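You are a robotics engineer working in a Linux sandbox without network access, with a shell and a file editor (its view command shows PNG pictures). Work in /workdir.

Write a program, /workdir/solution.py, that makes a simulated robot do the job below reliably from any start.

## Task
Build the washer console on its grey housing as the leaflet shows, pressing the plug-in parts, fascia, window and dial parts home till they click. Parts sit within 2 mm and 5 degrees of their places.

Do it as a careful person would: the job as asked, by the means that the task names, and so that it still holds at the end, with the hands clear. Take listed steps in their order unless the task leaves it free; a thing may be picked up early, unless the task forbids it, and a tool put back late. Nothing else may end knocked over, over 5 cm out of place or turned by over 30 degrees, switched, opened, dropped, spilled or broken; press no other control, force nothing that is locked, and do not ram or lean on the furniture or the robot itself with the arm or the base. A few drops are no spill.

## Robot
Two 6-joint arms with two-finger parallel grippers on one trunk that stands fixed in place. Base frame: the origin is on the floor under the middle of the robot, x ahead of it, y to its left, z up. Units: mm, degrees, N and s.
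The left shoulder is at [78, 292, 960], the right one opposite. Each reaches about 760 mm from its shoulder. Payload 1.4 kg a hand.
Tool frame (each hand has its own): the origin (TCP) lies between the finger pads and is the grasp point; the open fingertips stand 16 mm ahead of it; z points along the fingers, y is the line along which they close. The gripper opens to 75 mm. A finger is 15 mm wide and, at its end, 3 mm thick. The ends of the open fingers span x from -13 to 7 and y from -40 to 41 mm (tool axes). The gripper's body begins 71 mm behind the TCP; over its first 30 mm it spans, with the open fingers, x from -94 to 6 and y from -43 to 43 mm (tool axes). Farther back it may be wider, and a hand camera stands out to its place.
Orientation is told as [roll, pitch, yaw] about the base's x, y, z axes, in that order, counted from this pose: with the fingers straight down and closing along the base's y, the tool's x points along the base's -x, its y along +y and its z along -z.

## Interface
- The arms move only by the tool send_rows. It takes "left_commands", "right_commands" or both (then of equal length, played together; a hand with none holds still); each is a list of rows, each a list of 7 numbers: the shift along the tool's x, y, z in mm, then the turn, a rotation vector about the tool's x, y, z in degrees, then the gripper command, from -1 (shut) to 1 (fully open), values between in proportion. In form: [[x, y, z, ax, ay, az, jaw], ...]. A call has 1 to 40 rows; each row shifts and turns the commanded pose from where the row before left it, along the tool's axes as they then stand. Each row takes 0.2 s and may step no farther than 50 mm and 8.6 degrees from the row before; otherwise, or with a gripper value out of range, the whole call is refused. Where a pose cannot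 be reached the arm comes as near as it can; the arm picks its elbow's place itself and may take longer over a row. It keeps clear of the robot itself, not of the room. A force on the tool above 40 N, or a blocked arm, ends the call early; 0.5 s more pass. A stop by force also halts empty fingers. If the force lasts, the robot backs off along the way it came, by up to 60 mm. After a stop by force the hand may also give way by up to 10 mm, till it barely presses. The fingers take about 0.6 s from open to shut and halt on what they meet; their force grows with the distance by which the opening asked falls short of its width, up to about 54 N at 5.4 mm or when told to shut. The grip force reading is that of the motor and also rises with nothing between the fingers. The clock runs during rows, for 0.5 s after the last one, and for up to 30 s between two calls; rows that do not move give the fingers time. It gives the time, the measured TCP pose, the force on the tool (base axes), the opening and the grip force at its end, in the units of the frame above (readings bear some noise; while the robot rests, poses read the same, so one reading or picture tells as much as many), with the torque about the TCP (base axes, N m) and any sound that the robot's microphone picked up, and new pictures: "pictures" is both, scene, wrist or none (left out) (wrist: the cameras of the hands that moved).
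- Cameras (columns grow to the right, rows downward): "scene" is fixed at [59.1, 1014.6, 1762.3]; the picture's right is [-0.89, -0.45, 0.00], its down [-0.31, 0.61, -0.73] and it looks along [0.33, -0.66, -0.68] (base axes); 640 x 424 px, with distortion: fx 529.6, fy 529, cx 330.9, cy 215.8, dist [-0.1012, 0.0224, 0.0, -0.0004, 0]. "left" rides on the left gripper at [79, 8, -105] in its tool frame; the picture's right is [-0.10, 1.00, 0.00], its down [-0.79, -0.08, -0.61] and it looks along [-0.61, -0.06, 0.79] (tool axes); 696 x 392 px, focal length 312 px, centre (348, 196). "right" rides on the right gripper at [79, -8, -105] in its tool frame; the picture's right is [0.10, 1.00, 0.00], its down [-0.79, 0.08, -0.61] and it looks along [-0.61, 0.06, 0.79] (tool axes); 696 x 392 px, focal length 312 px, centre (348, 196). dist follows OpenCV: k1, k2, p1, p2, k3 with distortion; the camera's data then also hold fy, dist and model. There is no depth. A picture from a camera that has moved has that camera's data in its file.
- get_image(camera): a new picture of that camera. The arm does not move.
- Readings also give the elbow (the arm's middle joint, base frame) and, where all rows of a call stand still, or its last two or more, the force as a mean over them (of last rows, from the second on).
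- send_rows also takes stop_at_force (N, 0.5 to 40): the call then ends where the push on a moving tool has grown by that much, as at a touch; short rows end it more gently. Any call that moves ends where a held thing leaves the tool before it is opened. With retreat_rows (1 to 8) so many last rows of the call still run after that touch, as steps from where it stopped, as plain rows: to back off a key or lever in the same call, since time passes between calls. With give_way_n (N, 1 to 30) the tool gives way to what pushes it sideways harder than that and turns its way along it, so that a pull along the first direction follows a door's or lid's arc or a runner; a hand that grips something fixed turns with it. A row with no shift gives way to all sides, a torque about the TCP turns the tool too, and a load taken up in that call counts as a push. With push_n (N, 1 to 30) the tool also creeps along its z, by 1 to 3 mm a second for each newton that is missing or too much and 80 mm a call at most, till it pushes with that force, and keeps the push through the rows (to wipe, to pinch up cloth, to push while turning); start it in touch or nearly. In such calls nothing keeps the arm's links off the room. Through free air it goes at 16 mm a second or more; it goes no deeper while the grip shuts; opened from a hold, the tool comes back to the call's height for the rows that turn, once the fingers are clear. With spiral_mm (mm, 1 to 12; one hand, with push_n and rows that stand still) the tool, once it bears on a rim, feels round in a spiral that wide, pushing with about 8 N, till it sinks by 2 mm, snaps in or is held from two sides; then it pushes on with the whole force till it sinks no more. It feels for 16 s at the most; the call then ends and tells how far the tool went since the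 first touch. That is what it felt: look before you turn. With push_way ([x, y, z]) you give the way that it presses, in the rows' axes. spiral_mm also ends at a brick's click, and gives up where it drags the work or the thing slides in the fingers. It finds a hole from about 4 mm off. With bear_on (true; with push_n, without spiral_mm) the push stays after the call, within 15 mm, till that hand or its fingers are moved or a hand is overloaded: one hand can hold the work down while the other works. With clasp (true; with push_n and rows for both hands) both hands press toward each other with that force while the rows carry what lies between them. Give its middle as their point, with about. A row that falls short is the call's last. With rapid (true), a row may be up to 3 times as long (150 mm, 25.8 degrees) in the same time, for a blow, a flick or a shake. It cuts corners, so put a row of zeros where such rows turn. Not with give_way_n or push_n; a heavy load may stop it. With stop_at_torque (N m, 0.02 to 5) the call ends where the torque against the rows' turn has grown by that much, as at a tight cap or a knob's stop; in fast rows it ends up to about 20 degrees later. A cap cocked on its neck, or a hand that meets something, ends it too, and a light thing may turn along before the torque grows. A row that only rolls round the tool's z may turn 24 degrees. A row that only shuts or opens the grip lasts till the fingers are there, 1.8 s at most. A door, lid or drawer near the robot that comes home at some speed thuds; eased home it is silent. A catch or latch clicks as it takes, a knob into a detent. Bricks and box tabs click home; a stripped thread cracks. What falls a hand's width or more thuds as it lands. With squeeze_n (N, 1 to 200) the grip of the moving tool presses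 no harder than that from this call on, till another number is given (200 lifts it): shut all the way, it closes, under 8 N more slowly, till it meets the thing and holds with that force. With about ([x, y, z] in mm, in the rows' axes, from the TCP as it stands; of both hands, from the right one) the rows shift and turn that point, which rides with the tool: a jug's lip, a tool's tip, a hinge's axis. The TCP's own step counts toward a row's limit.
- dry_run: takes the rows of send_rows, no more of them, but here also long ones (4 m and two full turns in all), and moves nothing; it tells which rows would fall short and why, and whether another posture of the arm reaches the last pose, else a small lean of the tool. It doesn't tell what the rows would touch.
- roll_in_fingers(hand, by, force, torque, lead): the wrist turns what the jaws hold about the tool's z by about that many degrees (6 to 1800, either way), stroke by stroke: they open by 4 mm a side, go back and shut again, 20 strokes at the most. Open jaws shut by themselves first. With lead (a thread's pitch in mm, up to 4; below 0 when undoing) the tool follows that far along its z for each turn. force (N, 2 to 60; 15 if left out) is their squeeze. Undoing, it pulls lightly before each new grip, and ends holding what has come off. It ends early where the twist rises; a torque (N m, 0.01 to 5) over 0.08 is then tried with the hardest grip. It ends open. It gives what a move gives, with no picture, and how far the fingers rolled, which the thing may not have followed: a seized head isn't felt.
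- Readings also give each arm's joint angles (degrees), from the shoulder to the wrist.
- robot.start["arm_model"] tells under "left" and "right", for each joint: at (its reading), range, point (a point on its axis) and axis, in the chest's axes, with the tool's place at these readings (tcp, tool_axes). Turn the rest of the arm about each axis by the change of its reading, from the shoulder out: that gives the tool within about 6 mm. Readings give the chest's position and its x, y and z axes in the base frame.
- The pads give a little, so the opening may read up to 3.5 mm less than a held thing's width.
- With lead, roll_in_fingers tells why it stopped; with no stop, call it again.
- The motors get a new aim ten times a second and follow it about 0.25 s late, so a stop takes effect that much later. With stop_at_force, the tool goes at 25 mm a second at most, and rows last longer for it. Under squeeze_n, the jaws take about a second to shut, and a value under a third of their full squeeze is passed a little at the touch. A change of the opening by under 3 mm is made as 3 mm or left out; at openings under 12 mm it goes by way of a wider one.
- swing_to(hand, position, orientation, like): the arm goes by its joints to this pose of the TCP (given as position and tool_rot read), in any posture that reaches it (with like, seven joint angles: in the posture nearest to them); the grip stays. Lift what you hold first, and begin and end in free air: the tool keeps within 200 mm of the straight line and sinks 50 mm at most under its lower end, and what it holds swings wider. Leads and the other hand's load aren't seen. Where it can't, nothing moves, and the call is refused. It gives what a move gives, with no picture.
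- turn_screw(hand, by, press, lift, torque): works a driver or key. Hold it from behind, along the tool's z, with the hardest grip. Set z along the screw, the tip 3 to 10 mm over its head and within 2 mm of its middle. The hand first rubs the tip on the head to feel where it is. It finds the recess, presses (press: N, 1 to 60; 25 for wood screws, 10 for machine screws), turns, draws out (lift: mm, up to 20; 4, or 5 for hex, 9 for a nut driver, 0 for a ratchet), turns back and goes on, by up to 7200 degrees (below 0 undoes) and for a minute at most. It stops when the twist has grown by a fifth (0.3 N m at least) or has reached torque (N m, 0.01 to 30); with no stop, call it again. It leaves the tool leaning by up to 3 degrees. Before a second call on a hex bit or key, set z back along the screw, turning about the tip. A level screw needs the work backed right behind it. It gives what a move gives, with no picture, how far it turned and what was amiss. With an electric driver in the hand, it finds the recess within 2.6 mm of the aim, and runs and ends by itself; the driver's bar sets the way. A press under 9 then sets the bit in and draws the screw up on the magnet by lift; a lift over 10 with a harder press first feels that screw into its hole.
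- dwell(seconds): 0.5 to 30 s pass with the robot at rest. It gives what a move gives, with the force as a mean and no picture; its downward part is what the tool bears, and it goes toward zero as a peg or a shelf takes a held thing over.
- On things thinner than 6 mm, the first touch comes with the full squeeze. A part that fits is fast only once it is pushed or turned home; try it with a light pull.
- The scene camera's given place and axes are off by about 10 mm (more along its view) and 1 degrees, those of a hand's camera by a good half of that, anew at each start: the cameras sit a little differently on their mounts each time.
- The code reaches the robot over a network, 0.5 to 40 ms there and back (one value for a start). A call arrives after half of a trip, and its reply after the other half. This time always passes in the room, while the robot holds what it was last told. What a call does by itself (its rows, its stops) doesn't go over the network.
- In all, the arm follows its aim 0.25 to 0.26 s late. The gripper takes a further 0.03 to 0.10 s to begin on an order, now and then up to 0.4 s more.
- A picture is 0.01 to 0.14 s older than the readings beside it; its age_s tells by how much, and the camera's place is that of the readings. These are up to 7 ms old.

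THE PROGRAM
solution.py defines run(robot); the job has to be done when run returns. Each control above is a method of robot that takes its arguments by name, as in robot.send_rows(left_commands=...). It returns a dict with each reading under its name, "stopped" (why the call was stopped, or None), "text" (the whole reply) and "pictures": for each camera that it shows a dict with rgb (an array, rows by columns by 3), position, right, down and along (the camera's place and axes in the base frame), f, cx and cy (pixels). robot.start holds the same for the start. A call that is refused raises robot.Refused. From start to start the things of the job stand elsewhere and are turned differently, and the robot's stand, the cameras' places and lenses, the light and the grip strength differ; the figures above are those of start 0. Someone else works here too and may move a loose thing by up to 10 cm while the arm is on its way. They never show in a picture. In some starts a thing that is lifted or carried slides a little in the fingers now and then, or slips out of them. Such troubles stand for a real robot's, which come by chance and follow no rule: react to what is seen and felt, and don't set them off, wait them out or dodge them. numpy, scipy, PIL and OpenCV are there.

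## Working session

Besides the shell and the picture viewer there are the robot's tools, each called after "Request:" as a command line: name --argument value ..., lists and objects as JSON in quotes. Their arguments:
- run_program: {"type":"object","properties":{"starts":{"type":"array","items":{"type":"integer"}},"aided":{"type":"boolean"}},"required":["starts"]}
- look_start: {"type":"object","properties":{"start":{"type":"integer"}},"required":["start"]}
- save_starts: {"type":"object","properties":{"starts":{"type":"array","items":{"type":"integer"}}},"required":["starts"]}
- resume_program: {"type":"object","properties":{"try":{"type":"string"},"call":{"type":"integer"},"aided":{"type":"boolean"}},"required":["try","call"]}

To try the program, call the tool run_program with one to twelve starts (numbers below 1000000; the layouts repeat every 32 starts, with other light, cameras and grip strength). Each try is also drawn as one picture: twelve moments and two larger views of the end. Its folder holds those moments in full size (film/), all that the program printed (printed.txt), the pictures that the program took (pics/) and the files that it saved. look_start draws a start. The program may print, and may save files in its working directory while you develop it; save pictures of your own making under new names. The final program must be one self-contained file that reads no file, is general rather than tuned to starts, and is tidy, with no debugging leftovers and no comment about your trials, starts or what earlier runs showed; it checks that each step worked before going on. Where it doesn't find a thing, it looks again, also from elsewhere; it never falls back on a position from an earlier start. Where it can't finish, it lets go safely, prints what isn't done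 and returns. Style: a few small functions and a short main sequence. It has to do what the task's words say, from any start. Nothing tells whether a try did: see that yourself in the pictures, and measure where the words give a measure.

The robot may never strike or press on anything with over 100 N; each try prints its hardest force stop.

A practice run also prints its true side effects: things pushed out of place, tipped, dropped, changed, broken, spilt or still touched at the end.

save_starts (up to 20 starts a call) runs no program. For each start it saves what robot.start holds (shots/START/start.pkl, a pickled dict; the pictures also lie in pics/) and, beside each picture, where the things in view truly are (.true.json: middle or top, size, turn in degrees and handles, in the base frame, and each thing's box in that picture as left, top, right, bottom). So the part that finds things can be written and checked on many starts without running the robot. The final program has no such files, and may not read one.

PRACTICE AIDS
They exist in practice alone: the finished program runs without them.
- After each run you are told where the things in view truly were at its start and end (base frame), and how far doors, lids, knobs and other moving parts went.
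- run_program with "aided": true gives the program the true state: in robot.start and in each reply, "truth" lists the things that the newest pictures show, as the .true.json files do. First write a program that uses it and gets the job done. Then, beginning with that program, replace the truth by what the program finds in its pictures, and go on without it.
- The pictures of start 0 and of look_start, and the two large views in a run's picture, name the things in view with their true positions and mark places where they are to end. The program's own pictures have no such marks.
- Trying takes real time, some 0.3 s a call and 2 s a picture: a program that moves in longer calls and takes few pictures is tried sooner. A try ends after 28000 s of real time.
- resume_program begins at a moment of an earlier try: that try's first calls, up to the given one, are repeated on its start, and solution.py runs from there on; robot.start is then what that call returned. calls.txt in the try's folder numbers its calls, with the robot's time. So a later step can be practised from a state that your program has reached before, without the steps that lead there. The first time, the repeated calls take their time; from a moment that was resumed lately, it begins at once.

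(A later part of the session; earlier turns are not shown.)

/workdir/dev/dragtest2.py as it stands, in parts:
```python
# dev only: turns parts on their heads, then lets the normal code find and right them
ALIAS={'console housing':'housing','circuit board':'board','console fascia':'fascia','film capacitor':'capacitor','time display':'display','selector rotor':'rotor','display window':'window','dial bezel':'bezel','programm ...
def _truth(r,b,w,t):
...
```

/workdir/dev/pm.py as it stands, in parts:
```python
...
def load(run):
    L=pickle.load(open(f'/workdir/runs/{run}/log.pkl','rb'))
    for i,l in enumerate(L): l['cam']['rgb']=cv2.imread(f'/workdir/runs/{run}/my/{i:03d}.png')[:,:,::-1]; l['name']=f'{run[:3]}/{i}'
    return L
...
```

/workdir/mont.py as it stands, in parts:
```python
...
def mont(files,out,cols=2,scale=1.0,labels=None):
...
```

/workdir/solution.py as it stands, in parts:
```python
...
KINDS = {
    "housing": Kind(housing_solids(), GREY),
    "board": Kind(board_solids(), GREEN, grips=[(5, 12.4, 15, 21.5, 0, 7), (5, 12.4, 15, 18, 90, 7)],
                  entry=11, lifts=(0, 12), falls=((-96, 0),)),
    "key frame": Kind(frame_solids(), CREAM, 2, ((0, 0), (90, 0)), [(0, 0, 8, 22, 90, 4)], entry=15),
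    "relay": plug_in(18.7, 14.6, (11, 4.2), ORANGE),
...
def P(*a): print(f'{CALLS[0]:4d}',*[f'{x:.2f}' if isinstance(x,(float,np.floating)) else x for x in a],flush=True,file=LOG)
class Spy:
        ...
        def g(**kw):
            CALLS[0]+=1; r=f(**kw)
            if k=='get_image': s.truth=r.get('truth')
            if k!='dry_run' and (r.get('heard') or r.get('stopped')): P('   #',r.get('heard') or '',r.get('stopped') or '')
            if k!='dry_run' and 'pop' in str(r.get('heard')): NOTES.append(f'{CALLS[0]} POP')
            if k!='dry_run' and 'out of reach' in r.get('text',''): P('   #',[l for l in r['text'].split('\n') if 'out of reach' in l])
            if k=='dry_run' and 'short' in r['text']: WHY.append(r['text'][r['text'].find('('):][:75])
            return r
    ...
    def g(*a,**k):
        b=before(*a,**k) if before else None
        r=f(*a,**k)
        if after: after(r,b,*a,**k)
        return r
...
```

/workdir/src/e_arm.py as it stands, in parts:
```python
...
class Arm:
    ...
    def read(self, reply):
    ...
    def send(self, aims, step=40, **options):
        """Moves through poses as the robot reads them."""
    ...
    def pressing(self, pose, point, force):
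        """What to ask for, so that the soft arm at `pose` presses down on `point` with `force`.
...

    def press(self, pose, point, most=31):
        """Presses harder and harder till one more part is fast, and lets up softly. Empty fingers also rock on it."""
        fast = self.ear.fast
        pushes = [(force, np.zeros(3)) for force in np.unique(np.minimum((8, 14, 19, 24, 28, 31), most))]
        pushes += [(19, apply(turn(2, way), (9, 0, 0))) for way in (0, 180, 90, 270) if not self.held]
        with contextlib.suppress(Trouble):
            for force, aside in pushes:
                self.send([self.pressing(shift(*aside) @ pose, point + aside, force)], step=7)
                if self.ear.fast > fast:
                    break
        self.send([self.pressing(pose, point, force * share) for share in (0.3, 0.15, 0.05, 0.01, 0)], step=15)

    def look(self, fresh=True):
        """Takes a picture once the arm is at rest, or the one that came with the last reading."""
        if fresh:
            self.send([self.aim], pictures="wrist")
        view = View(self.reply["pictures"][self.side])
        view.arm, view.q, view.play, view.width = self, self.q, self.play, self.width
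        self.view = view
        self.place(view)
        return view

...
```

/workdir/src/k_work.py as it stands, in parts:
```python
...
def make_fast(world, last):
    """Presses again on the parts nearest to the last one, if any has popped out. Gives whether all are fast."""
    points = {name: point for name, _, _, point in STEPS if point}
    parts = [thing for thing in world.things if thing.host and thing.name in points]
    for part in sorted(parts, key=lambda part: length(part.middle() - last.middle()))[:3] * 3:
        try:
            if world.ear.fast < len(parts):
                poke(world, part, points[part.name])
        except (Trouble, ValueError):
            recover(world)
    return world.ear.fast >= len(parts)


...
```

Request:
run_program --starts '[0,1,2,3]' --aided true

```text
start 0: the program ran to its end; ended at 1629 s after 777 calls; force stops 0; side effects: none; picture: runs/071_start0/film.png
truly, at the start (base frame, mm): console housing middle [525.0, 98.0, 749.0], turned -92.0 degrees; circuit board middle [421.0, 101.0, 763.0], turned -99.0 degrees; key frame middle [644.0, 387.0, 746.0], turned 55.0 degrees; red push key middle [322.0, 87.0, 755.0], turned 20.0 degrees; blue push key middle [320.0, 34.0, 755.0], turned -145.0 degrees; grey push key middle [299.0, -25.0, 755.0], turned 16.0 degrees; grey push key middle [637.0, -159.0, 755.0], turned 135.0 degrees; grey push key middle [314.0, 152.0, 755.0], turned -109.0 degrees; green push key middle [307.0, 203.0, 755.0], turned 119.0 degrees; light ring middle [464.0, -297.0, 751.0], turned -50.0 degrees; console fascia middle [639.0, 110.0, 756.0], turned -86.0 degrees; relay middle [320.0, 255.0, 747.0], turned 159.0 degrees; relay middle [347.0, 299.0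, 747.0], turned 139.0 degrees; film capacitor middle [582.0, 519.0, 745.0], turned 115.0 degrees; buzzer middle [403.0, 273.0, 748.0], turned 99.0 degrees; time display middle [429.0, 363.0, 746.0], turned 144.0 degrees
truly, at the end (base frame, mm): console housing middle [521.0, 99.0, 749.0], turned -94.0 degrees; circuit board middle [521.0, 99.0, 759.0], turned -94.0 degrees; key frame middle [644.0, 387.0, 746.0], turned 55.0 degrees; red push key middle [322.0, 87.0, 755.0], turned 20.0 degrees; blue push key middle [320.0, 34.0, 755.0], turned -145.0 degrees; grey push key middle [637.0, -159.0, 755.0], turned 135.0 degrees; grey push key middle [314.0, 152.0, 755.0], turned -109.0 degrees; green push key middle [307.0, 203.0, 755.0], turned 119.0 degrees; light ring middle [464.0, -297.0, 751.0], turned -50.0 degrees; console fascia middle [521.0, 99.0, 761.0], turned -94.0 degrees; relay middle [320.0, 255.0, 747.0], turned 159.0 degrees; relay middle [347.0, 299.0, 747.0], turned 139.0 degrees; film capacitor middle [582.0, 519.0, 745.0], turned 115.0 degrees; buzzer middle [403.0, 273.0, 748.0], turned 99.0 degrees; time display middle [429.0, 363.0, 746.0], turned 144.0 degrees; display window middle [550.0, -202.0, 754.0], turned -90.0 degrees

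start 1: the program ran to its end; ended at 1543 s after 775 calls; force stops 0; side effects: none; picture: runs/071_start1/film.png
truly, at the start (base frame, mm): console housing middle [410.0, 0.0, 749.0], turned -90.0 degrees; circuit board middle [315.0, 0.0, 763.0], turned -90.0 degrees; key frame middle [540.0, 266.0, 746.0], turned -105.0 degrees; red push key middle [243.0, -179.0, 755.0], turned 113.0 degrees; blue push key middle [218.0, -269.0, 755.0], turned -95.0 degrees; grey push key middle [586.0, 17.0, 755.0], turned -54.0 degrees; grey push key middle [207.0, 159.0, 755.0], turned 65.0 degrees; grey push key middle [255.0, 19.0, 755.0], turned -30.0 degrees; green push key middle [359.0, -21.0, 755.0], turned 96.0 degrees; light ring middle [534.0, -303.0, 751.0], turned 24.0 degrees; console fascia middle [490.0, -14.0, 756.0], turned -89.0 degrees; relay middle [611.0, 236.0, 747.0], turned -3.0 degrees; relay middle [321.0, 203.0, 747.0], turned -22.0 degrees; film capacitor middle [207.0, 57.0, 745.0], turned 56.0 degrees; buzzer middle [588.0, 78.0, 748.0], turned -117.0 degrees; time display middle [502.0, 404.0, 746.0], turned -48.0 degrees
truly, at the end (base frame, mm): console housing middle [411.0, 1.0, 749.0], turned -90.0 degrees; circuit board middle [411.0, 1.0, 759.0], turned -89.0 degrees; key frame middle [540.0, 266.0, 746.0], turned -105.0 degrees; red push key middle [243.0, -179.0, 755.0], turned 113.0 degrees; blue push key middle [218.0, -269.0, 755.0], turned -95.0 degrees; grey push key middle [586.0, 17.0, 755.0], turned -54.0 degrees; grey push key middle [207.0, 159.0, 755.0], turned 65.0 degrees; grey push key middle [255.0, 19.0, 755.0], turned -30.0 degrees; green push key middle [359.0, -21.0, 755.0], turned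 96.0 degrees; light ring middle [534.0, -303.0, 751.0], turned 24.0 degrees; console fascia middle [411.0, 1.0, 761.0], turned -90.0 degrees; relay middle [611.0, 236.0, 747.0], turned -3.0 degrees; relay middle [321.0, 203.0, 747.0], turned -22.0 degrees; film capacitor middle [207.0, 57.0, 745.0], turned 56.0 degrees; buzzer middle [588.0, 78.0, 748.0], turned -117.0 degrees; time display middle [502.0, 404.0, 746.0], turned -48.0 degrees

start 2: the program ran to its end; ended at 1116 s after 564 calls; force stops 0; side effects: none; picture: runs/071_start2/film.png
truly, at the start (base frame, mm): console housing middle [423.0, -53.0, 749.0], turned -88.0 degrees; circuit board middle [297.0, -45.0, 763.0], turned -106.0 degrees; key frame middle [513.0, 264.0, 746.0], turned -86.0 degrees; red push key middle [572.0, 80.0, 755.0], turned 89.0 degrees; blue push key middle [277.0, 339.0, 755.0], turned 57.0 degrees; grey push key middle [569.0, 31.0, 755.0], turned 118.0 degrees; grey push key middle [422.0, -462.0, 755.0], turned 143.0 degrees; grey push key middle [201.0, 195.0, 755.0], turned 119.0 degrees; green push key middle [280.0, 147.0, 755.0], turned -112.0 degrees; light ring middle [504.0, -463.0, 751.0], turned 0.0 degrees; console fascia middle [505.0, -50.0, 756.0], turned -90.0 degrees; relay middle [207.0, 127.0, 747.0], turned 3.0 degrees; relay middle [446.0, 356.0, 747.0], turned 84.0 degrees; film capacitor middle [638.0, 218.0, 745.0], turned -140.0 degrees; buzzer middle [214.0, 273.0, 748.0], turned -145.0 degrees; time display middle [583.0, 328.0, 746.0], turned 109.0 degrees
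truly, at the end (base frame, mm): console housing middle [421.0, -53.0, 749.0], turned -88.0 degrees; circuit board middle [422.0, -53.0, 759.0], turned -88.0 degrees; key frame middle [513.0, 264.0, 746.0], turned -86.0 degrees; red push key middle [572.0, 80.0, 755.0], turned 89.0 degrees; blue push key middle [277.0, 339.0, 755.0], turned 57.0 degrees; grey push key middle [569.0, 31.0, 755.0], turned 118.0 degrees; grey push key middle [422.0, -462.0, 755.0], turned 143.0 degrees; grey push key middle [201.0, 195.0, 755.0], turned 119.0 degrees; green push key middle [280.0, 147.0, 755.0], turned -112.0 degrees; light ring middle [504.0, -463.0, 751.0], turned 0.0 degrees; console fascia middle [421.0, -53.0, 761.0], turned -88.0 degrees; relay middle [207.0, 127.0, 747.0], turned 3.0 degrees; relay middle [446.0, 356.0, 747.0], turned 84.0 degrees; film capacitor middle [638.0, 218.0, 745.0], turned -140.0 degrees; buzzer middle [214.0, 273.0, 748.0], turned -145.0 degrees; time display middle [583.0, 328.0, 746.0], turned 109.0 degrees

start 3: the program ran to its end; ended at 1416 s after 690 calls; force stops 0; side effects: none; picture: runs/071_start3/film.png
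truly, at the start (base frame, mm): console housing middle [465.0, -86.0, 749.0], turned -91.0 degrees; circuit board middle [379.0, -108.0, 763.0], turned -95.0 degrees; key frame middle [730.0, 189.0, 746.0], turned -179.0 degrees; red push key middle [286.0, -251.0, 755.0], turned -63.0 degrees; blue push key middle [245.0, -295.0, 755.0], turned -63.0 degrees; grey push key middle [251.0, -105.0, 755.0], turned -14.0 degrees; grey push key middle [287.0, -206.0, 755.0], turned 30.0 degrees; grey push key middle [307.0, -5.0, 755.0], turned 93.0 degrees; green push key middle [251.0, -1.0, 755.0], turned 44.0 degrees; light ring middle [546.0, -511.0, 751.0], turned -79.0 degrees; console fascia middle [555.0, -100.0, 756.0], turned -90.0 degrees; relay middle [375.0, 257.0, 752.0], turned 175.0 degrees; relay middle [283.0, 147.0, 747.0], turned 156.0 degrees; film capacitor middle [508.0, 308.0, 745.0], turned -121.0 degrees; buzzer middle [618.0, -98.0, 748.0], turned 34.0 degrees; time display middle [559.0, 147.0, 746.0], turned 98.0 degrees
truly, at the end (base frame, mm): console housing middle [467.0, -85.0, 749.0], turned -91.0 degrees; circuit board middle [467.0, -85.0, 759.0], turned -91.0 degrees; key frame middle [730.0, 189.0, 746.0], turned -179.0 degrees; red push key middle [286.0, -251.0, 755.0], turned -63.0 degrees; blue push key middle [245.0, -295.0, 755.0], turned -63.0 degrees; grey push key middle [251.0, -105.0, 755.0], turned -14.0 degrees; grey push key middle [287.0, -206.0, 755.0], turned 30.0 degrees; light ring middle [546.0, -511.0, 751.0], turned -79.0 degrees; console fascia middle [467.0, -85.0, 761.0], turned -91.0 degrees; film capacitor middle [508.0, 308.0, 745.0], turned -121.0 degrees; buzzer middle [618.0, -98.0, 748.0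], turned 34.0 degrees; time display middle [559.0, 147.0, 746.0], turned 98.0 degrees; selector rotor middle [465.0, -195.0, 774.0], turned -176.0 degrees; display window middle [448.0, -448.0, 754.0], turned -100.0 degrees; dial bezel middle [465.0, -195.0, 779.0], turned -167.0 degrees; programme grip middle [465.0, -195.0, 795.0], turned 125.0 degrees
```

```bash
cd /workdir; for s in 0 1 2 3; do echo "##### $s"; grep -E "TRUTH|EXP|GRABBED|   load [0-9]|POKED|TROUBLE|Error|DONE|#|FAST|press [1-9][0-9]? " runs/071_start$s/log.txt | sed 's/programme grip/knob/; s/dial bezel/bezel/; s/centre cap/cap/; s/\.0\b//g' | awk '/DONE bezel/{p=1} p' | awk '/ press /{printf "p%s ",$3; next} /   load /{printf "L%s ",$3; next} /GRABBED/{printf "G%s ",$3;next} {$1=$1; print}' | cut -c1-200; done
```

```text
##### 0
490 CHECKPOINT DONE bezel cpu 160 real 592 mem 627
490 FAST True
p8 p14 p19 538 # snap
542 CHECKPOINT DONE knob cpu 168 real 640 mem 627
542 FAST True
577 # ['right hand out of reach, approached as far as the arm can: row 7 (row 7: the arm would meet the other arm; short by 4 mm and 1 degrees)']
577 TROUBLE a pose is out of reach [243. 513. 921.] [460. 157. 906.] [512. -11. 843.] route
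p8 p14 671 TROUBLE the cap lies in its seat but has not clicked
p8 p14 692 # snap
694 POKED True
694 CHECKPOINT DONE cap cpu 209 real 801 mem 627
694 FAST True
697 TRUTH built
697 === EXP tilt
G28.70 L3 L5 711 TRUTH loaded
719 TRUTH let go
719 MAKE FAST True 5
720 TRUTH poked
720 === EXP tilt-
G28.70 733 # pop
L3 734 TRUTH loaded bezel [514, -11, 779] [774, 784] t0;
737 # snap
742 TRUTH let go
742 MAKE FAST True 5
743 TRUTH poked
743 === EXP tilt
G28.70 752 # pop
L3 753 TRUTH loaded
761 TRUTH let go
p8 p14 772 # snap
774 POKED True
774 MAKE FAST True 5
777 TRUTH poked
##### 1
371 CHECKPOINT DONE bezel cpu 141 real 472 mem 627
371 FAST True
p8 p14 p19 412 # snap
416 CHECKPOINT DONE knob cpu 149 real 517 mem 627
416 FAST True
p8 p14 564 TROUBLE the cap lies in its seat but has not clicked
p8 p14 616 # snap
620 CHECKPOINT DONE cap cpu 224 real 762 mem 627
620 FAST True
623 TRUTH built
623 === EXP tilt
G31.50 633 # pop
L3 634 TRUTH loaded
642 TRUTH let go
650 # snap
651 POKED True
651 MAKE FAST True 5
654 TRUTH poked
654 === EXP tilt-
G28.60 L3 665 # pop
L5 666 TRUTH loaded
674 TRUTH let go
p8 p14 p19 p24 p28 p31 p19 p19 p19 p19 695 POKED False
pno pno p8 p14 p19 p24 p28 p31 p19 p19 p19 p19 720 POKED False
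pno pno p8 p14 p19 p24 p28 p31 p19 p19 p19 p19 743 POKED False
pno pno 747 MAKE FAST False 4
750 TRUTH poked
750 === EXP tilt
G28.60 L3 L5 L7 L9 L12 766 TRUTH loaded
774 TRUTH let go
774 MAKE FAST True 5
775 TRUTH poked
##### 2
328 CHECKPOINT DONE bezel cpu 137 real 437 mem 627
328 FAST True
p8 p14 p19 372 # snap
376 CHECKPOINT DONE knob cpu 146 real 489 mem 627
376 FAST True
p8 p14 418 # snap
422 CHECKPOINT DONE cap cpu 157 real 538 mem 627
422 FAST True
425 TRUTH built
425 === EXP tilt
G28.70 L3 L5 436 # pop
L7 437 TRUTH loaded
445 TRUTH let go
p8 p14 p19 p24 p28 p31 p19 p19 p19 p19 464 POKED False
pno pno p8 p14 p19 p24 p28 p31 p19 p19 p19 p19 487 POKED False
pno pno p8 p14 p19 p24 p28 p31 p19 p19 p19 p19 510 POKED False
pno pno 514 MAKE FAST False 4
517 TRUTH poked
517 === EXP tilt-
G28.70 L3 L5 L7 L9 L12 532 TRUTH loaded
540 TRUTH let go
540 MAKE FAST True 5
541 TRUTH poked
541 === EXP tilt
G28.70 L3 L5 L7 L9 L12 555 TRUTH loaded
563 TRUTH let go
563 MAKE FAST True 5
564 TRUTH poked
##### 3
425 CHECKPOINT DONE bezel cpu 163 real 554 mem 627
425 FAST True
p8 p14 p19 469 # snap
473 CHECKPOINT DONE knob cpu 172 real 607 mem 627
473 FAST True
p8 p14 520 TROUBLE the cap lies in its seat but has not clicked
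p8 p14 541 # snap
543 POKED True
543 CHECKPOINT DONE cap cpu 189 real 681 mem 627
543 FAST True
546 TRUTH built selector rotor [463, -195, 772] [751, 794] t0; bezel [463, -195, 779] [774, 784] t0;
546 === EXP tilt
G32.40 L3 L5 L7 L9 L12 562 TRUTH loaded selector rotor [459, -195, 776] [752, 799] t8; bezel [461, -195, 780] [774, 787] t3;
570 TRUTH let go selector rotor [463, -195, 772] [751, 794] t0; bezel [463, -195, 779] [774, 784] t0;
570 MAKE FAST True 5
571 TRUTH poked selector rotor [463, -195, 772] [751, 794] t0; bezel [463, -195, 779] [774, 784] t0;
571 === EXP tilt-
G28.80 L3 L5 582 # pop
L7 583 TRUTH loaded selector rotor [465, -195, 775] [752, 798] t7; bezel [463, -195, 779] [774, 784] t0;
591 TRUTH let go selector rotor [462, -195, 774] [752, 795] t0; bezel [463, -195, 779] [774, 784] t0;
p8 p14 p19 p24 p28 p31 p19 p19 p19 p19 610 POKED False
pno pno p8 p14 p19 p24 p28 p31 p19 p19 p19 p19 635 POKED False
pno pno p8 p14 p19 p24 p28 p31 p19 p19 p19 p19 660 POKED False
pno pno 664 MAKE FAST False 4
667 TRUTH poked selector rotor [466, -194, 772] [750, 794] t0; bezel [465, -195, 779] [774, 784] t0;
667 === EXP tilt
G28.80 L3 L5 L7 L9 L12 681 TRUTH loaded selector rotor [462, -196, 775] [750, 799] t11; bezel [465, -195, 779] [774, 784] t0; cap [457, -199, 807] [799, 815] t11;
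689 TRUTH let go selector rotor [465, -195, 774] [752, 795] t0; bezel [465, -195, 779] [774, 784] t0;
689 MAKE FAST True 5
690 TRUTH poked selector rotor [465, -195, 774] [752, 795] t0; bezel [465, -195, 779] [774, 784] t0;
```

```bash
cd /workdir; python3 - <<'E'
s=open('src/e_arm.py').read(); a=s.index('    def press(self'); b=s.index('    def look(self')
s=s[:a]+'''    def press(self, pose, point, most=31):
        """Presses harder and harder till one more part is fast, and lets up softly."""
        fast = self.ear.fast
        with contextlib.suppress(Trouble):
            for force in np.unique(np.minimum((8, 14, 19, 24, 28, 31), most)):
                self.send([self.pressing(pose, point, force)], step=7)
                if self.ear.fast > fast:
                    break
        self.send([self.pressing(pose, point, force * share) for share in (0.3, 0.15, 0.05, 0.01, 0)], step=15)

'''+s[b:]; open('src/e_arm.py','w').write(s)
s=open('src/k_work.py').read(); assert '[:3] * 3' in s; open('src/k_work.py','w').write(s.replace('[:3] * 3','[:3] * 2'))
E
dev/build.sh; cp solution.py dev/sol_072.py; diff dev/sol_069.py solution.py | grep -c '^[<>]'; python3 dev/unused.py 2>/dev/null | head; python3 -c "
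import solution as s; print(s.KINDS['cap'].bears, s.KINDS['window'].bears, s.KINDS['bezel'].bears, s.KINDS['bezel'].vague, s.KINDS['window'].vague, s.KINDS['knob'].bears)"
```

```text
2323 solution.py
94
unused attr measured_at
shadows shift x
shadows shift y
shadows turn i
shadows box x
shadows box i
shadows box z0
shadows box colour
shadows box y
shadows box z1
14 24 24 1.3 2 31
```

Request:
run_program --starts '[138,139,140,141]'

```text
start 138: the program ran to its end; ended at 2923 s after 1309 calls; force stops 0; side effects: none; picture: runs/072_start138/film.png
truly, at the start (base frame, mm): console housing middle [459.0, 9.0, 749.0], turned -91.0 degrees; circuit board middle [342.0, 45.0, 763.0], turned -73.0 degrees; key frame middle [541.0, 385.0, 746.0], turned 175.0 degrees; red push key middle [285.0, 218.0, 755.0], turned 154.0 degrees; blue push key middle [365.0, 218.0, 755.0], turned -40.0 degrees; grey push key middle [245.0, -119.0, 755.0], turned -38.0 degrees; grey push key middle [248.0, -264.0, 755.0], turned 147.0 degrees; grey push key middle [336.0, -135.0, 755.0], turned -71.0 degrees; green push key middle [293.0, -182.0, 755.0], turned 95.0 degrees; light ring middle [329.0, -258.0, 751.0], turned 137.0 degrees; console fascia middle [569.0, -7.0, 756.0], turned -92.0 degrees; relay middle [658.0, 203.0, 747.0], turned -60.0 degrees; relay middle [617.0, 262.0, 747.0], turned -12.0 degrees; film capacitor middle [551.0, 233.0, 745.0], turned 17.0 degrees; buzzer middle [634.0, 49.0, 748.0], turned 146.0 degrees; time display middle [331.0, 319.0, 746.0], turned -96.0 degrees
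truly, at the end (base frame, mm): console housing middle [463.0, 8.0, 749.0], turned -92.0 degrees; circuit board middle [463.0, 8.0, 759.0], turned -92.0 degrees; light ring middle [460.0, -102.0, 761.0], turned 77.0 degrees; console fascia middle [463.0, 8.0, 761.0], turned -92.0 degrees; time display middle [461.0, -38.0, 764.0], turned -92.0 degrees; display window middle [462.0, -37.0, 779.0], turned 88.0 degrees; dial bezel middle [460.0, -101.0, 779.0], turned -99.0 degrees; programme grip middle [459.0, -102.0, 794.0], turned -154.0 degrees; centre cap middle [459.0, -102.0, 805.0], turned 150.0 degrees; plug-in parts holder middle [470.0, 262.0, 746.0], turned -90.0 degrees; trim holder middle [461.0, -248.0, 746.0], turned -90.0 degrees

start 139: the program ran to its end; ended at 2948 s after 1339 calls; force stops 0; side effects: none; picture: runs/072_start139/film.png
truly, at the start (base frame, mm): console housing middle [412.0, -4.0, 749.0], turned -95.0 degrees; circuit board middle [323.0, 15.0, 763.0], turned -93.0 degrees; key frame middle [257.0, 302.0, 746.0], turned -21.0 degrees; red push key middle [214.0, 142.0, 755.0], turned -169.0 degrees; blue push key middle [229.0, 96.0, 755.0], turned -9.0 degrees; grey push key middle [262.0, 184.0, 755.0], turned 90.0 degrees; grey push key middle [413.0, -181.0, 755.0], turned 166.0 degrees; grey push key middle [257.0, -19.0, 755.0], turned 145.0 degrees; green push key middle [573.0, 29.0, 755.0], turned -87.0 degrees; light ring middle [665.0, -194.0, 751.0], turned 47.0 degrees; console fascia middle [504.0, 1.0, 756.0], turned -91.0 degrees; relay middle [547.0, 191.0, 747.0], turned -8.0 degrees; relay middle [610.0, 8.0, 747.0], turned 92.0 degrees; film capacitor middle [392.0, 403.0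, 745.0], turned 36.0 degrees; buzzer middle [589.0, 213.0, 748.0], turned 129.0 degrees; time display middle [458.0, 394.0, 746.0], turned 82.0 degrees
truly, at the end (base frame, mm): console housing middle [418.0, -4.0, 749.0], turned -96.0 degrees; circuit board middle [419.0, -4.0, 759.0], turned -96.0 degrees; grey push key middle [413.0, 50.0, 768.0], turned -36.0 degrees; grey push key middle [411.0, 30.0, 768.0], turned -154.0 degrees; grey push key middle [415.0, 71.0, 768.0], turned 20.0 degrees; green push key middle [409.0, 8.0, 768.0], turned -138.0 degrees; light ring middle [408.0, -113.0, 761.0], turned 56.0 degrees; console fascia middle [418.0, -4.0, 761.0], turned -96.0 degrees; time display middle [414.0, -49.0, 764.0], turned -96.0 degrees; display window middle [414.0, -50.0, 779.0], turned -96.0 degrees; dial bezel middle [407.0, -113.0, 779.0], turned -92.0 degrees; programme grip middle [408.0, -113.0, 794.0], turned -131.0 degrees; centre cap middle [408.0, -113.0, 805.0], turned -79.0 degrees; plug-in parts holder middle [420.0, 262.0, 746.0], turned -90.0 degrees; trim holder middle [493.0, -303.0, 746.0], turned -86.0 degrees

start 140: the program ran to its end; ended at 3538 s after 1639 calls; force stops 0; side effects: none; picture: runs/072_start140/film.png
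truly, at the start (base frame, mm): console housing middle [446.0, 59.0, 749.0], turned -86.0 degrees; circuit board middle [249.0, -174.0, 751.0], turned 91.0 degrees; key frame middle [685.0, 357.0, 746.0], turned 122.0 degrees; red push key middle [613.0, 230.0, 755.0], turned -96.0 degrees; blue push key middle [314.0, 2.0, 755.0], turned -99.0 degrees; grey push key middle [604.0, 332.0, 755.0], turned 92.0 degrees; grey push key middle [605.0, -121.0, 755.0], turned 150.0 degrees; grey push key middle [253.0, 132.0, 755.0], turned -37.0 degrees; green push key middle [355.0, 250.0, 755.0], turned 93.0 degrees; light ring middle [328.0, -206.0, 751.0], turned 38.0 degrees; console fascia middle [543.0, 46.0, 756.0], turned -90.0 degrees; relay middle [663.0, 246.0, 747.0], turned -158.0 degrees; relay middle [298.0, 157.0, 747.0], turned 109.0 degrees; film capacitor middle [271.0, 95.0, 745.0], turned -83.0 degrees; buzzer middle [634.0, 137.0, 748.0], turned -67.0 degrees; time display middle [354.0, 399.0, 746.0], turned 3.0 degrees
truly, at the end (base frame, mm): console housing middle [454.0, 58.0, 749.0], turned -87.0 degrees; blue push key middle [438.0, 151.0, 768.0], turned 122.0 degrees; grey push key middle [440.0, 110.0, 768.0], turned 37.0 degrees; grey push key middle [441.0, 89.0, 768.0], turned -162.0 degrees; grey push key middle [439.0, 131.0, 768.0], turned -152.0 degrees; green push key middle [443.0, 68.0, 768.0], turned 19.0 degrees; light ring middle [461.0, -53.0, 761.0], turned 100.0 degrees; console fascia middle [454.0, 58.0, 761.0], turned -87.0 degrees; time display middle [457.0, 11.0, 764.0], turned -87.0 degrees; display window middle [457.0, 12.0, 779.0], turned 93.0 degrees; dial bezel middle [460.0, -52.0, 779.0], turned 2.0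 degrees; programme grip middle [460.0, -52.0, 794.0], turned 63.0 degrees; centre cap middle [460.0, -52.0, 805.0], turned -178.0 degrees; plug-in parts holder middle [470.0, 312.0, 746.0], turned -90.0 degrees; trim holder middle [465.0, -197.0, 746.0], turned -91.0 degrees

start 141: the program ran to its end; ended at 2611 s after 1165 calls; force stops 0; side effects: none; picture: runs/072_start141/film.png
truly, at the start (base frame, mm): console housing middle [390.0, 22.0, 749.0], turned -92.0 degrees; circuit board middle [287.0, 35.0, 763.0], turned -90.0 degrees; key frame middle [289.0, 290.0, 746.0], turned 85.0 degrees; red push key middle [203.0, 226.0, 755.0], turned 113.0 degrees; blue push key middle [210.0, -78.0, 755.0], turned -169.0 degrees; grey push key middle [515.0, 151.0, 755.0], turned 91.0 degrees; grey push key middle [259.0, -183.0, 755.0], turned 88.0 degrees; grey push key middle [598.0, -175.0, 755.0], turned 160.0 degrees; green push key middle [302.0, -198.0, 755.0], turned -168.0 degrees; light ring middle [593.0, -95.0, 751.0], turned -174.0 degrees; console fascia middle [474.0, -19.0, 756.0], turned -90.0 degrees; relay middle [241.0, 303.0, 747.0], turned 154.0 degrees; relay middle [594.0, 263.0, 747.0], turned 51.0 degrees; film capacitor middle [211.0, 158.0, 745.0], turned 77.0 degrees; buzzer middle [525.0, 225.0, 748.0], turned 50.0 degrees; time display middle [545.0, 341.0, 746.0], turned -109.0 degrees
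truly, at the end (base frame, mm): console housing middle [398.0, 22.0, 749.0], turned -93.0 degrees; circuit board middle [398.0, 21.0, 759.0], turned -93.0 degrees; red push key middle [393.0, 138.0, 768.0], turned -147.0 degrees; blue push key middle [391.0, 117.0, 768.0], turned 58.0 degrees; grey push key middle [389.0, 75.0, 768.0], turned -92.0 degrees; grey push key middle [390.0, 96.0, 768.0], turned -81.0 degrees; grey push key middle [388.0, 54.0, 768.0], turned -143.0 degrees; green push key middle [387.0, 33.0, 768.0], turned 146.0 degrees; light ring middle [392.0, -88.0, 761.0], turned -132.0 degrees; console fascia middle [398.0, 22.0, 761.0], turned -93.0 degrees; time display middle [395.0, -24.0, 764.0], turned -94.0 degrees; display window middle [395.0, -24.0, 779.0], turned 87.0 degrees; dial bezel middle [391.0, -88.0, 779.0], turned -18.0 degrees; programme grip middle [392.0, -88.0, 794.0], turned -21.0 degrees; centre cap middle [392.0, -88.0, 805.0], turned -71.0 degrees; trim holder middle [420.0, -265.0, 746.0], turned -90.0 degrees
```

```bash
cd /workdir; for s in 138 139 140 141; do echo "$s: [$(cat runs/072_start$s/printed.txt)]"; done; python3 dev/endview.py v/a.png 072_start138:463,8 072_start139:418,-4 072_start140:454,58 072_start141:398,22
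```

```text
138: []
139: []
140: []
141: []
```

View /workdir/v/a.png

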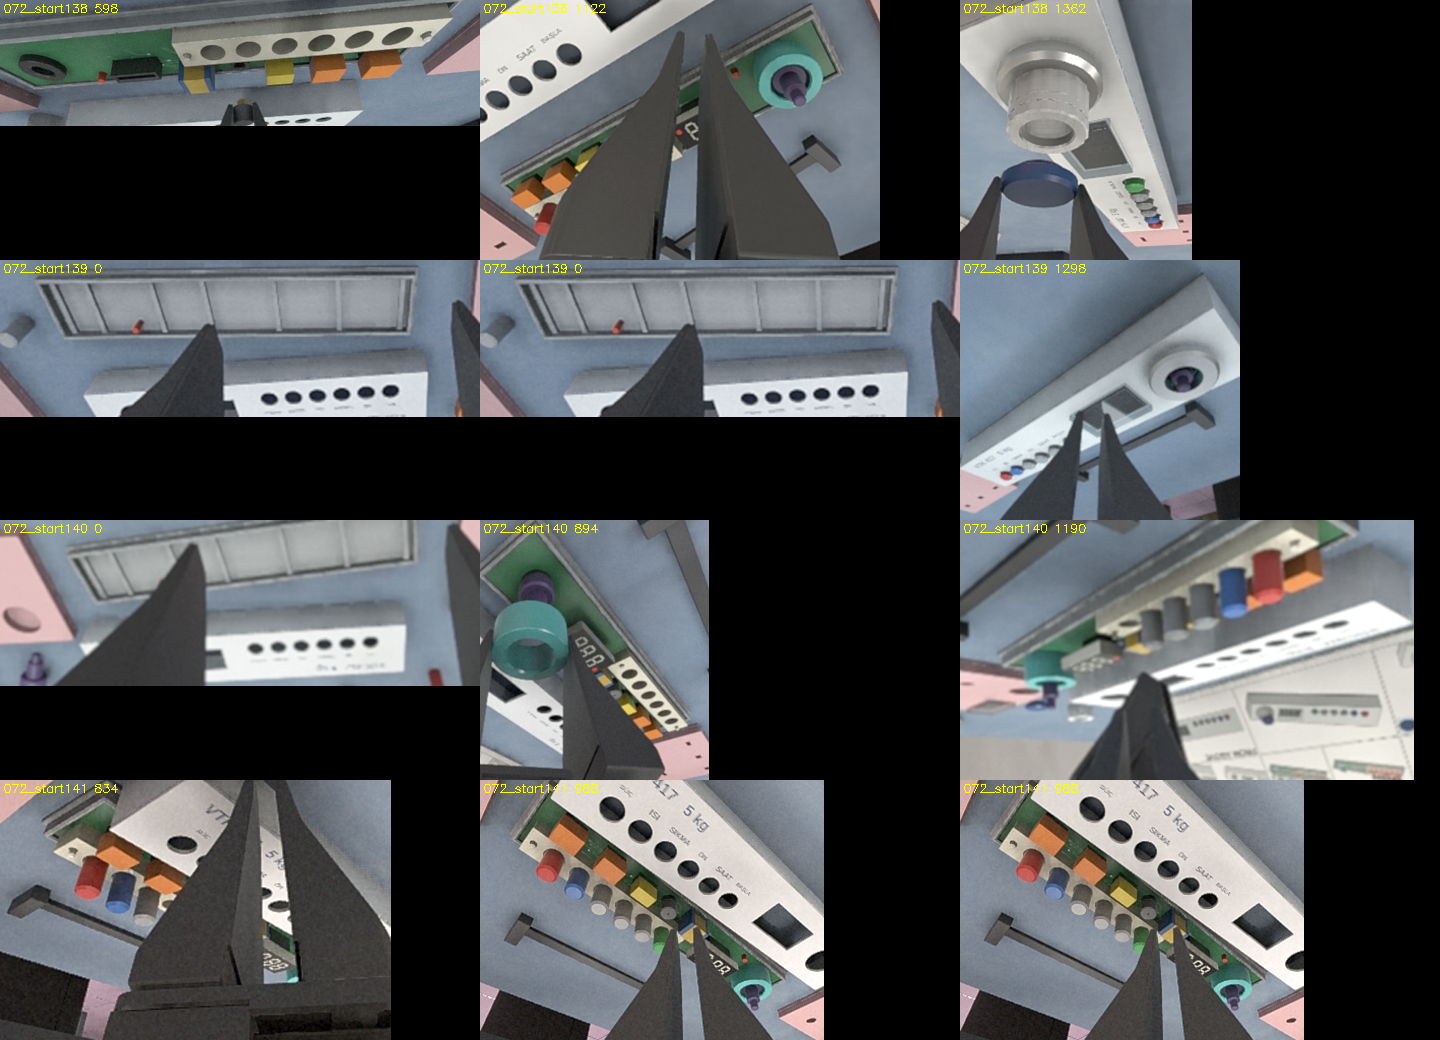

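Request:
run_program --starts '[142,143,144,145]'

```text
start 142: the program ran to its end; ended at 3106 s after 1421 calls; force stops 0; side effects: none; picture: runs/073_start142/film.png
truly, at the start (base frame, mm): console housing middle [450.0, 14.0, 749.0], turned -94.0 degrees; circuit board middle [351.0, -2.0, 763.0], turned -92.0 degrees; key frame middle [584.0, 315.0, 746.0], turned -60.0 degrees; red push key middle [372.0, 299.0, 755.0], turned 162.0 degrees; blue push key middle [300.0, 178.0, 755.0], turned 172.0 degrees; grey push key middle [278.0, 32.0, 755.0], turned -155.0 degrees; grey push key middle [338.0, -349.0, 755.0], turned -163.0 degrees; grey push key middle [296.0, 83.0, 755.0], turned -140.0 degrees; green push key middle [261.0, -176.0, 755.0], turned -134.0 degrees; light ring middle [714.0, -334.0, 751.0], turned -177.0 degrees; console fascia middle [542.0, 5.0, 756.0], turned -93.0 degrees; relay middle [636.0, -2.0, 747.0], turned 62.0 degrees; relay middle [379.0, 179.0, 747.0], turned -107.0 degrees; film capacitor middle [642.0, 186.0, 745.0], turned 72.0 degrees; buzzer middle [270.0, 130.0, 748.0], turned 21.0 degrees; time display middle [311.0, 338.0, 746.0], turned -133.0 degrees
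truly, at the end (base frame, mm): console housing middle [452.0, 14.0, 749.0], turned -94.0 degrees; circuit board middle [451.0, 14.0, 759.0], turned -94.0 degrees; red push key middle [447.0, 131.0, 768.0], turned 158.0 degrees; blue push key middle [446.0, 110.0, 768.0], turned 3.0 degrees; grey push key middle [444.0, 89.0, 768.0], turned 75.0 degrees; grey push key middle [442.0, 47.0, 768.0], turned 87.0 degrees; grey push key middle [443.0, 68.0, 768.0], turned -83.0 degrees; green push key middle [440.0, 26.0, 768.0], turned 162.0 degrees; console fascia middle [452.0, 14.0, 761.0], turned -94.0 degrees; time display middle [448.0, -32.0, 764.0], turned -94.0 degrees; display window middle [448.0, -32.0, 779.0], turned 86.0 degrees; dial bezel middle [444.0, -96.0, 779.0], turned 118.0 degrees; programme grip middle [444.0, -95.0, 794.0], turned -78.0 degrees; centre cap middle [444.0, -95.0, 805.0], turned -36.0 degrees; trim holder middle [471.0, -259.0, 746.0], turned -89.0 degrees; plug-in parts holder middle [470.0, 262.0, 746.0], turned -90.0 degrees

start 143: the program ran to its end; ended at 2925 s after 1356 calls; force stops 0; side effects: none; picture: runs/073_start143/film.png
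truly, at the start (base frame, mm): console housing middle [417.0, -18.0, 749.0], turned -85.0 degrees; circuit board middle [324.0, 60.0, 762.0], turned -91.0 degrees; key frame middle [581.0, 253.0, 746.0], turned 92.0 degrees; red push key middle [231.0, 125.0, 755.0], turned -147.0 degrees; blue push key middle [257.0, -123.0, 755.0], turned -85.0 degrees; grey push key middle [209.0, 164.0, 755.0], turned 133.0 degrees; grey push key middle [208.0, -58.0, 755.0], turned 141.0 degrees; grey push key middle [241.0, -244.0, 755.0], turned -152.0 degrees; green push key middle [229.0, 199.0, 755.0], turned 174.0 degrees; light ring middle [329.0, -359.0, 751.0], turned -28.0 degrees; console fascia middle [510.0, -23.0, 756.0], turned -90.0 degrees; relay middle [519.0, 353.0, 747.0], turned 111.0 degrees; relay middle [218.0, 21.0, 747.0], turned 122.0 degrees; film capacitor middle [578.0, 147.0, 745.0], turned 178.0 degrees; buzzer middle [573.0, -124.0, 748.0], turned 138.0 degrees; time display middle [253.0, 329.0, 746.0], turned 96.0 degrees
truly, at the end (base frame, mm): console housing middle [421.0, -18.0, 749.0], turned -85.0 degrees; red push key middle [400.0, 97.0, 768.0], turned -81.0 degrees; blue push key middle [402.0, 76.0, 768.0], turned 127.0 degrees; grey push key middle [408.0, 13.0, 768.0], turned 104.0 degrees; grey push key middle [405.0, 34.0, 768.0], turned 86.0 degrees; grey push key middle [404.0, 55.0, 768.0], turned 156.0 degrees; green push key middle [409.0, -8.0, 768.0], turned 44.0 degrees; light ring middle [431.0, -127.0, 761.0], turned 55.0 degrees; console fascia middle [421.0, -18.0, 761.0], turned -85.0 degrees; time display middle [425.0, -64.0, 764.0], turned -85.0 degrees; display window middle [425.0, -64.0, 779.0], turned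 94.0 degrees; dial bezel middle [430.0, -127.0, 779.0], turned -179.0 degrees; programme grip middle [431.0, -127.0, 794.0], turned 51.0 degrees; centre cap middle [431.0, -127.0, 805.0], turned -54.0 degrees; trim holder middle [433.0, -295.0, 746.0], turned -89.0 degrees; plug-in parts holder middle [420.0, 262.0, 746.0], turned -90.0 degrees

start 144: the program ran to its end; ended at 2715 s after 1218 calls; force stops 0; side effects: none; picture: runs/073_start144/film.png
truly, at the start (base frame, mm): console housing middle [406.0, 110.0, 749.0], turned -88.0 degrees; circuit board middle [323.0, 103.0, 763.0], turned -92.0 degrees; key frame middle [574.0, 435.0, 746.0], turned -1.0 degrees; red push key middle [254.0, 10.0, 755.0], turned 78.0 degrees; blue push key middle [334.0, 321.0, 755.0], turned 117.0 degrees; grey push key middle [227.0, 326.0, 755.0], turned 113.0 degrees; grey push key middle [312.0, 393.0, 755.0], turned -40.0 degrees; grey push key middle [389.0, -211.0, 755.0], turned -132.0 degrees; green push key middle [568.0, 164.0, 755.0], turned -81.0 degrees; light ring middle [581.0, 18.0, 751.0], turned 70.0 degrees; console fascia middle [497.0, 112.0, 756.0], turned -93.0 degrees; relay middle [450.0, 491.0, 747.0], turned -91.0 degrees; relay middle [542.0, 364.0, 747.0], turned 134.0 degrees; film capacitor middle [254.0, 144.0, 745.0], turned -150.0 degrees; buzzer middle [589.0, 309.0, 748.0], turned 111.0 degrees; time display middle [260.0, 443.0, 746.0], turned 42.0 degrees
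truly, at the end (base frame, mm): console housing middle [411.0, 109.0, 749.0], turned -89.0 degrees; grey push key middle [399.0, 141.0, 768.0], turned -25.0 degrees; green push key middle [400.0, 120.0, 768.0], turned -124.0 degrees; light ring middle [413.0, -1.0, 761.0], turned 100.0 degrees; console fascia middle [411.0, 109.0, 761.0], turned -89.0 degrees; time display middle [412.0, 64.0, 764.0], turned -89.0 degrees; display window middle [411.0, 63.0, 779.0], turned -89.0 degrees; dial bezel middle [412.0, -1.0, 779.0], turned -9.0 degrees; programme grip middle [413.0, 0.0, 794.0], turned 115.0 degrees; centre cap middle [413.0, 0.0, 805.0], turned 163.0 degrees; plug-in parts holder middle [420.0, 362.0, 746.0], turned -90.0 degrees

start 145: the program ran to its end; ended at 3160 s after 1441 calls; force stops 0; side effects: none; picture: runs/073_start145/film.png
truly, at the start (base frame, mm): console housing middle [449.0, -22.0, 749.0], turned -92.0 degrees; circuit board middle [338.0, -49.0, 763.0], turned -93.0 degrees; key frame middle [608.0, 334.0, 746.0], turned 78.0 degrees; red push key middle [287.0, -236.0, 755.0], turned -131.0 degrees; blue push key middle [243.0, -233.0, 755.0], turned 147.0 degrees; grey push key middle [376.0, 287.0, 755.0], turned -80.0 degrees; grey push key middle [274.0, -93.0, 755.0], turned -34.0 degrees; grey push key middle [452.0, -409.0, 755.0], turned 95.0 degrees; green push key middle [390.0, 166.0, 755.0], turned -109.0 degrees; light ring middle [593.0, -211.0, 751.0], turned -143.0 degrees; console fascia middle [596.0, 24.0, 756.0], turned 91.0 degrees; relay middle [298.0, 323.0, 747.0], turned 65.0 degrees; relay middle [532.0, 51.0, 747.0], turned -17.0 degrees; film capacitor middle [535.0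, -112.0, 745.0], turned 2.0 degrees; buzzer middle [547.0, 238.0, 748.0], turned -163.0 degrees; time display middle [319.0, 141.0, 746.0], turned 12.0 degrees
truly, at the end (base frame, mm): console housing middle [459.0, -15.0, 749.0], turned -92.0 degrees; console fascia middle [459.0, -15.0, 761.0], turned -92.0 degrees; time display middle [457.0, -62.0, 764.0], turned -93.0 degrees; display window middle [457.0, -61.0, 779.0], turned -93.0 degrees; dial bezel middle [454.0, -125.0, 779.0], turned -87.0 degrees; programme grip middle [454.0, -125.0, 794.0], turned 12.0 degrees; centre cap middle [454.0, -125.0, 805.0], turned 104.0 degrees; trim holder middle [470.0, -265.0, 746.0], turned -90.0 degrees; plug-in parts holder middle [470.0, 262.0, 746.0], turned -90.0 degrees
```

```bash
cd /workdir; for s in 142 143 144 145; do echo "$s: [$(cat runs/073_start$s/printed.txt)]"; done; cmp solution.py dev/sol_072.py && echo same; python3 - <<'E'
import cv2,numpy as np,glob,json,os,sys
sys.path.insert(0,'/workdir'); from mont import mont
R={'069_start136':None,'069_start137':None,'072_start138':(463,8),'072_start139':(418,-4),'072_start140':(454,58),'072_start141':(398,22),'073_start142':(452,14),'073_start143':(421,-18),'073_start144':(411,109),'073_start145':(459,-15)}
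ims=[];labs=[]
for r in R:
    f=sorted(glob.glob(f'runs/{r}/film/*.png')); print(r,[os.path.basename(x) for x in f[-3:]],cv2.imread(f[-1]).shape)
E
```

```text
142: []
143: []
144: []
145: []
same
069_start136 ['09_2850s.png', '10_3168s.png', '11_3530s.png'] (400, 640, 3)
069_start137 ['09_2964s.png', '10_3294s.png', '11_3736s.png'] (400, 640, 3)
072_start138 ['09_1841s.png', '10_2393s.png', '11_2923s.png'] (400, 640, 3)
072_start139 ['09_1897s.png', '10_2601s.png', '11_2948s.png'] (400, 640, 3)
072_start140 ['09_2560s.png', '10_3317s.png', '11_3538s.png'] (400, 640, 3)
072_start141 ['09_1717s.png', '10_2120s.png', '11_2611s.png'] (400, 640, 3)
073_start142 ['09_2136s.png', '10_2923s.png', '11_3106s.png'] (400, 640, 3)
073_start143 ['09_1985s.png', '10_2455s.png', '11_2925s.png'] (400, 640, 3)
073_start144 ['09_1837s.png', '10_2276s.png', '11_2715s.png'] (400, 640, 3)
073_start145 ['09_2309s.png', '10_2991s.png', '11_3160s.png'] (400, 640, 3)
```

View /workdir/runs/073_start145/film.png

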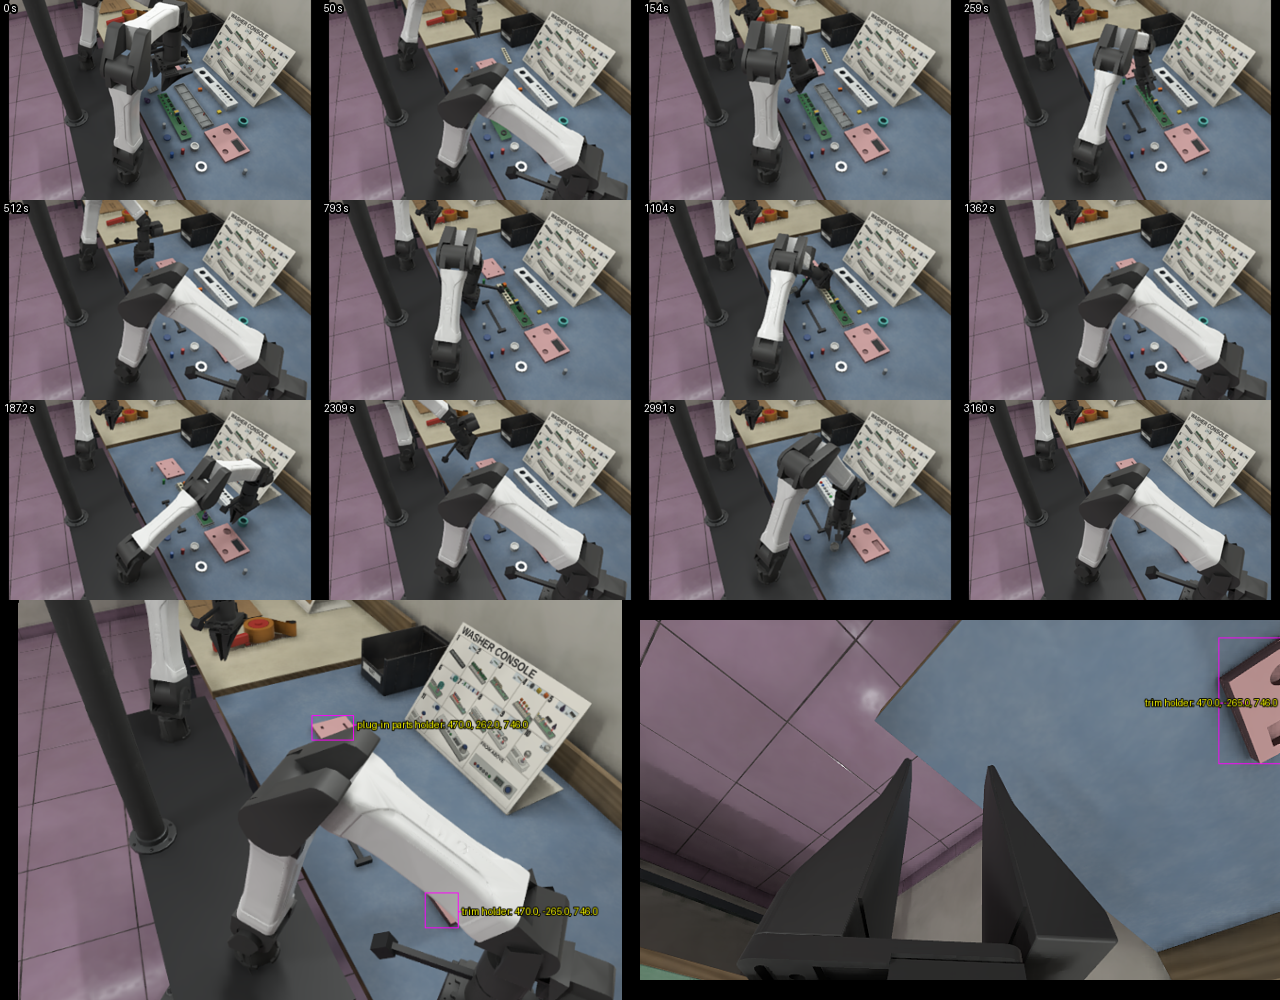

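```bash
cd /workdir; grep -n "measured_at" solution.py; cat > dev/keysview.py <<'E'
import cv2,numpy as np,glob,json,os,sys
sys.path.insert(0,'/workdir'); from mont import mont
ims=[];labs=[]
for arg in sys.argv[2:]:
    r,v=arg.split(':'); x,y,yaw=map(float,v.split(',')); a=np.radians(yaw); ex=np.array([np.cos(a),np.sin(a),0]); ey=np.array([-np.sin(a),np.cos(a),0]); o=np.array([x,y,777.])
    fs=sorted((f for f in glob.glob(f'runs/{r}/pics/*.png') if 'scene' not in f),key=lambda f:int(os.path.basename(f).split('_')[0]))
    got=[]
    for f in fs[-62:]:
        c=json.load(open(f[:-4]+'.json')); P=np.array([o+ex*u+ey*w for u,w in((-150,35),(20,35),(20,-35),(-150,-35))])-c['position']; z=P@c['along']
        if z.min()<40: continue
        px=np.c_[c['cx']+c['f']*(P@c['right'])/z,c['cy']+c['f']*(P@c['down'])/z].astype(np.float32)
        im=cv2.warpPerspective(cv2.imread(f),cv2.getPerspectiveTransform(px,np.float32([[0,0],[340,0],[340,140],[0,140]])),(340,140))
        got.append(((im.min(2)>120).mean()*cv2.contourArea(px)**.3*((im.max(2)>70).mean())**3,os.path.basename(f)[:-4],im))
    for s,n,im in sorted(got,key=lambda g:-g[0])[:2]: ims.append(im); labs.append(r[-3:]+' '+n)
mont(ims,sys.argv[1],4,1,labs)
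E
python3 dev/keysview.py v/a.png 072_start138:463,8,-92 072_start139:418,-4,-96 072_start140:454,58,-87 072_start141:398,22,-93 073_start142:452,14,-94 073_start143:421,-18,-85 073_start144:411,109,-89 073_start145:459,-15,-92
```

```text
990:    if not np.array_equal(getattr(body, "measured_at", None), body.pose):
996:        body.measured_at = body.pose.copy()
```

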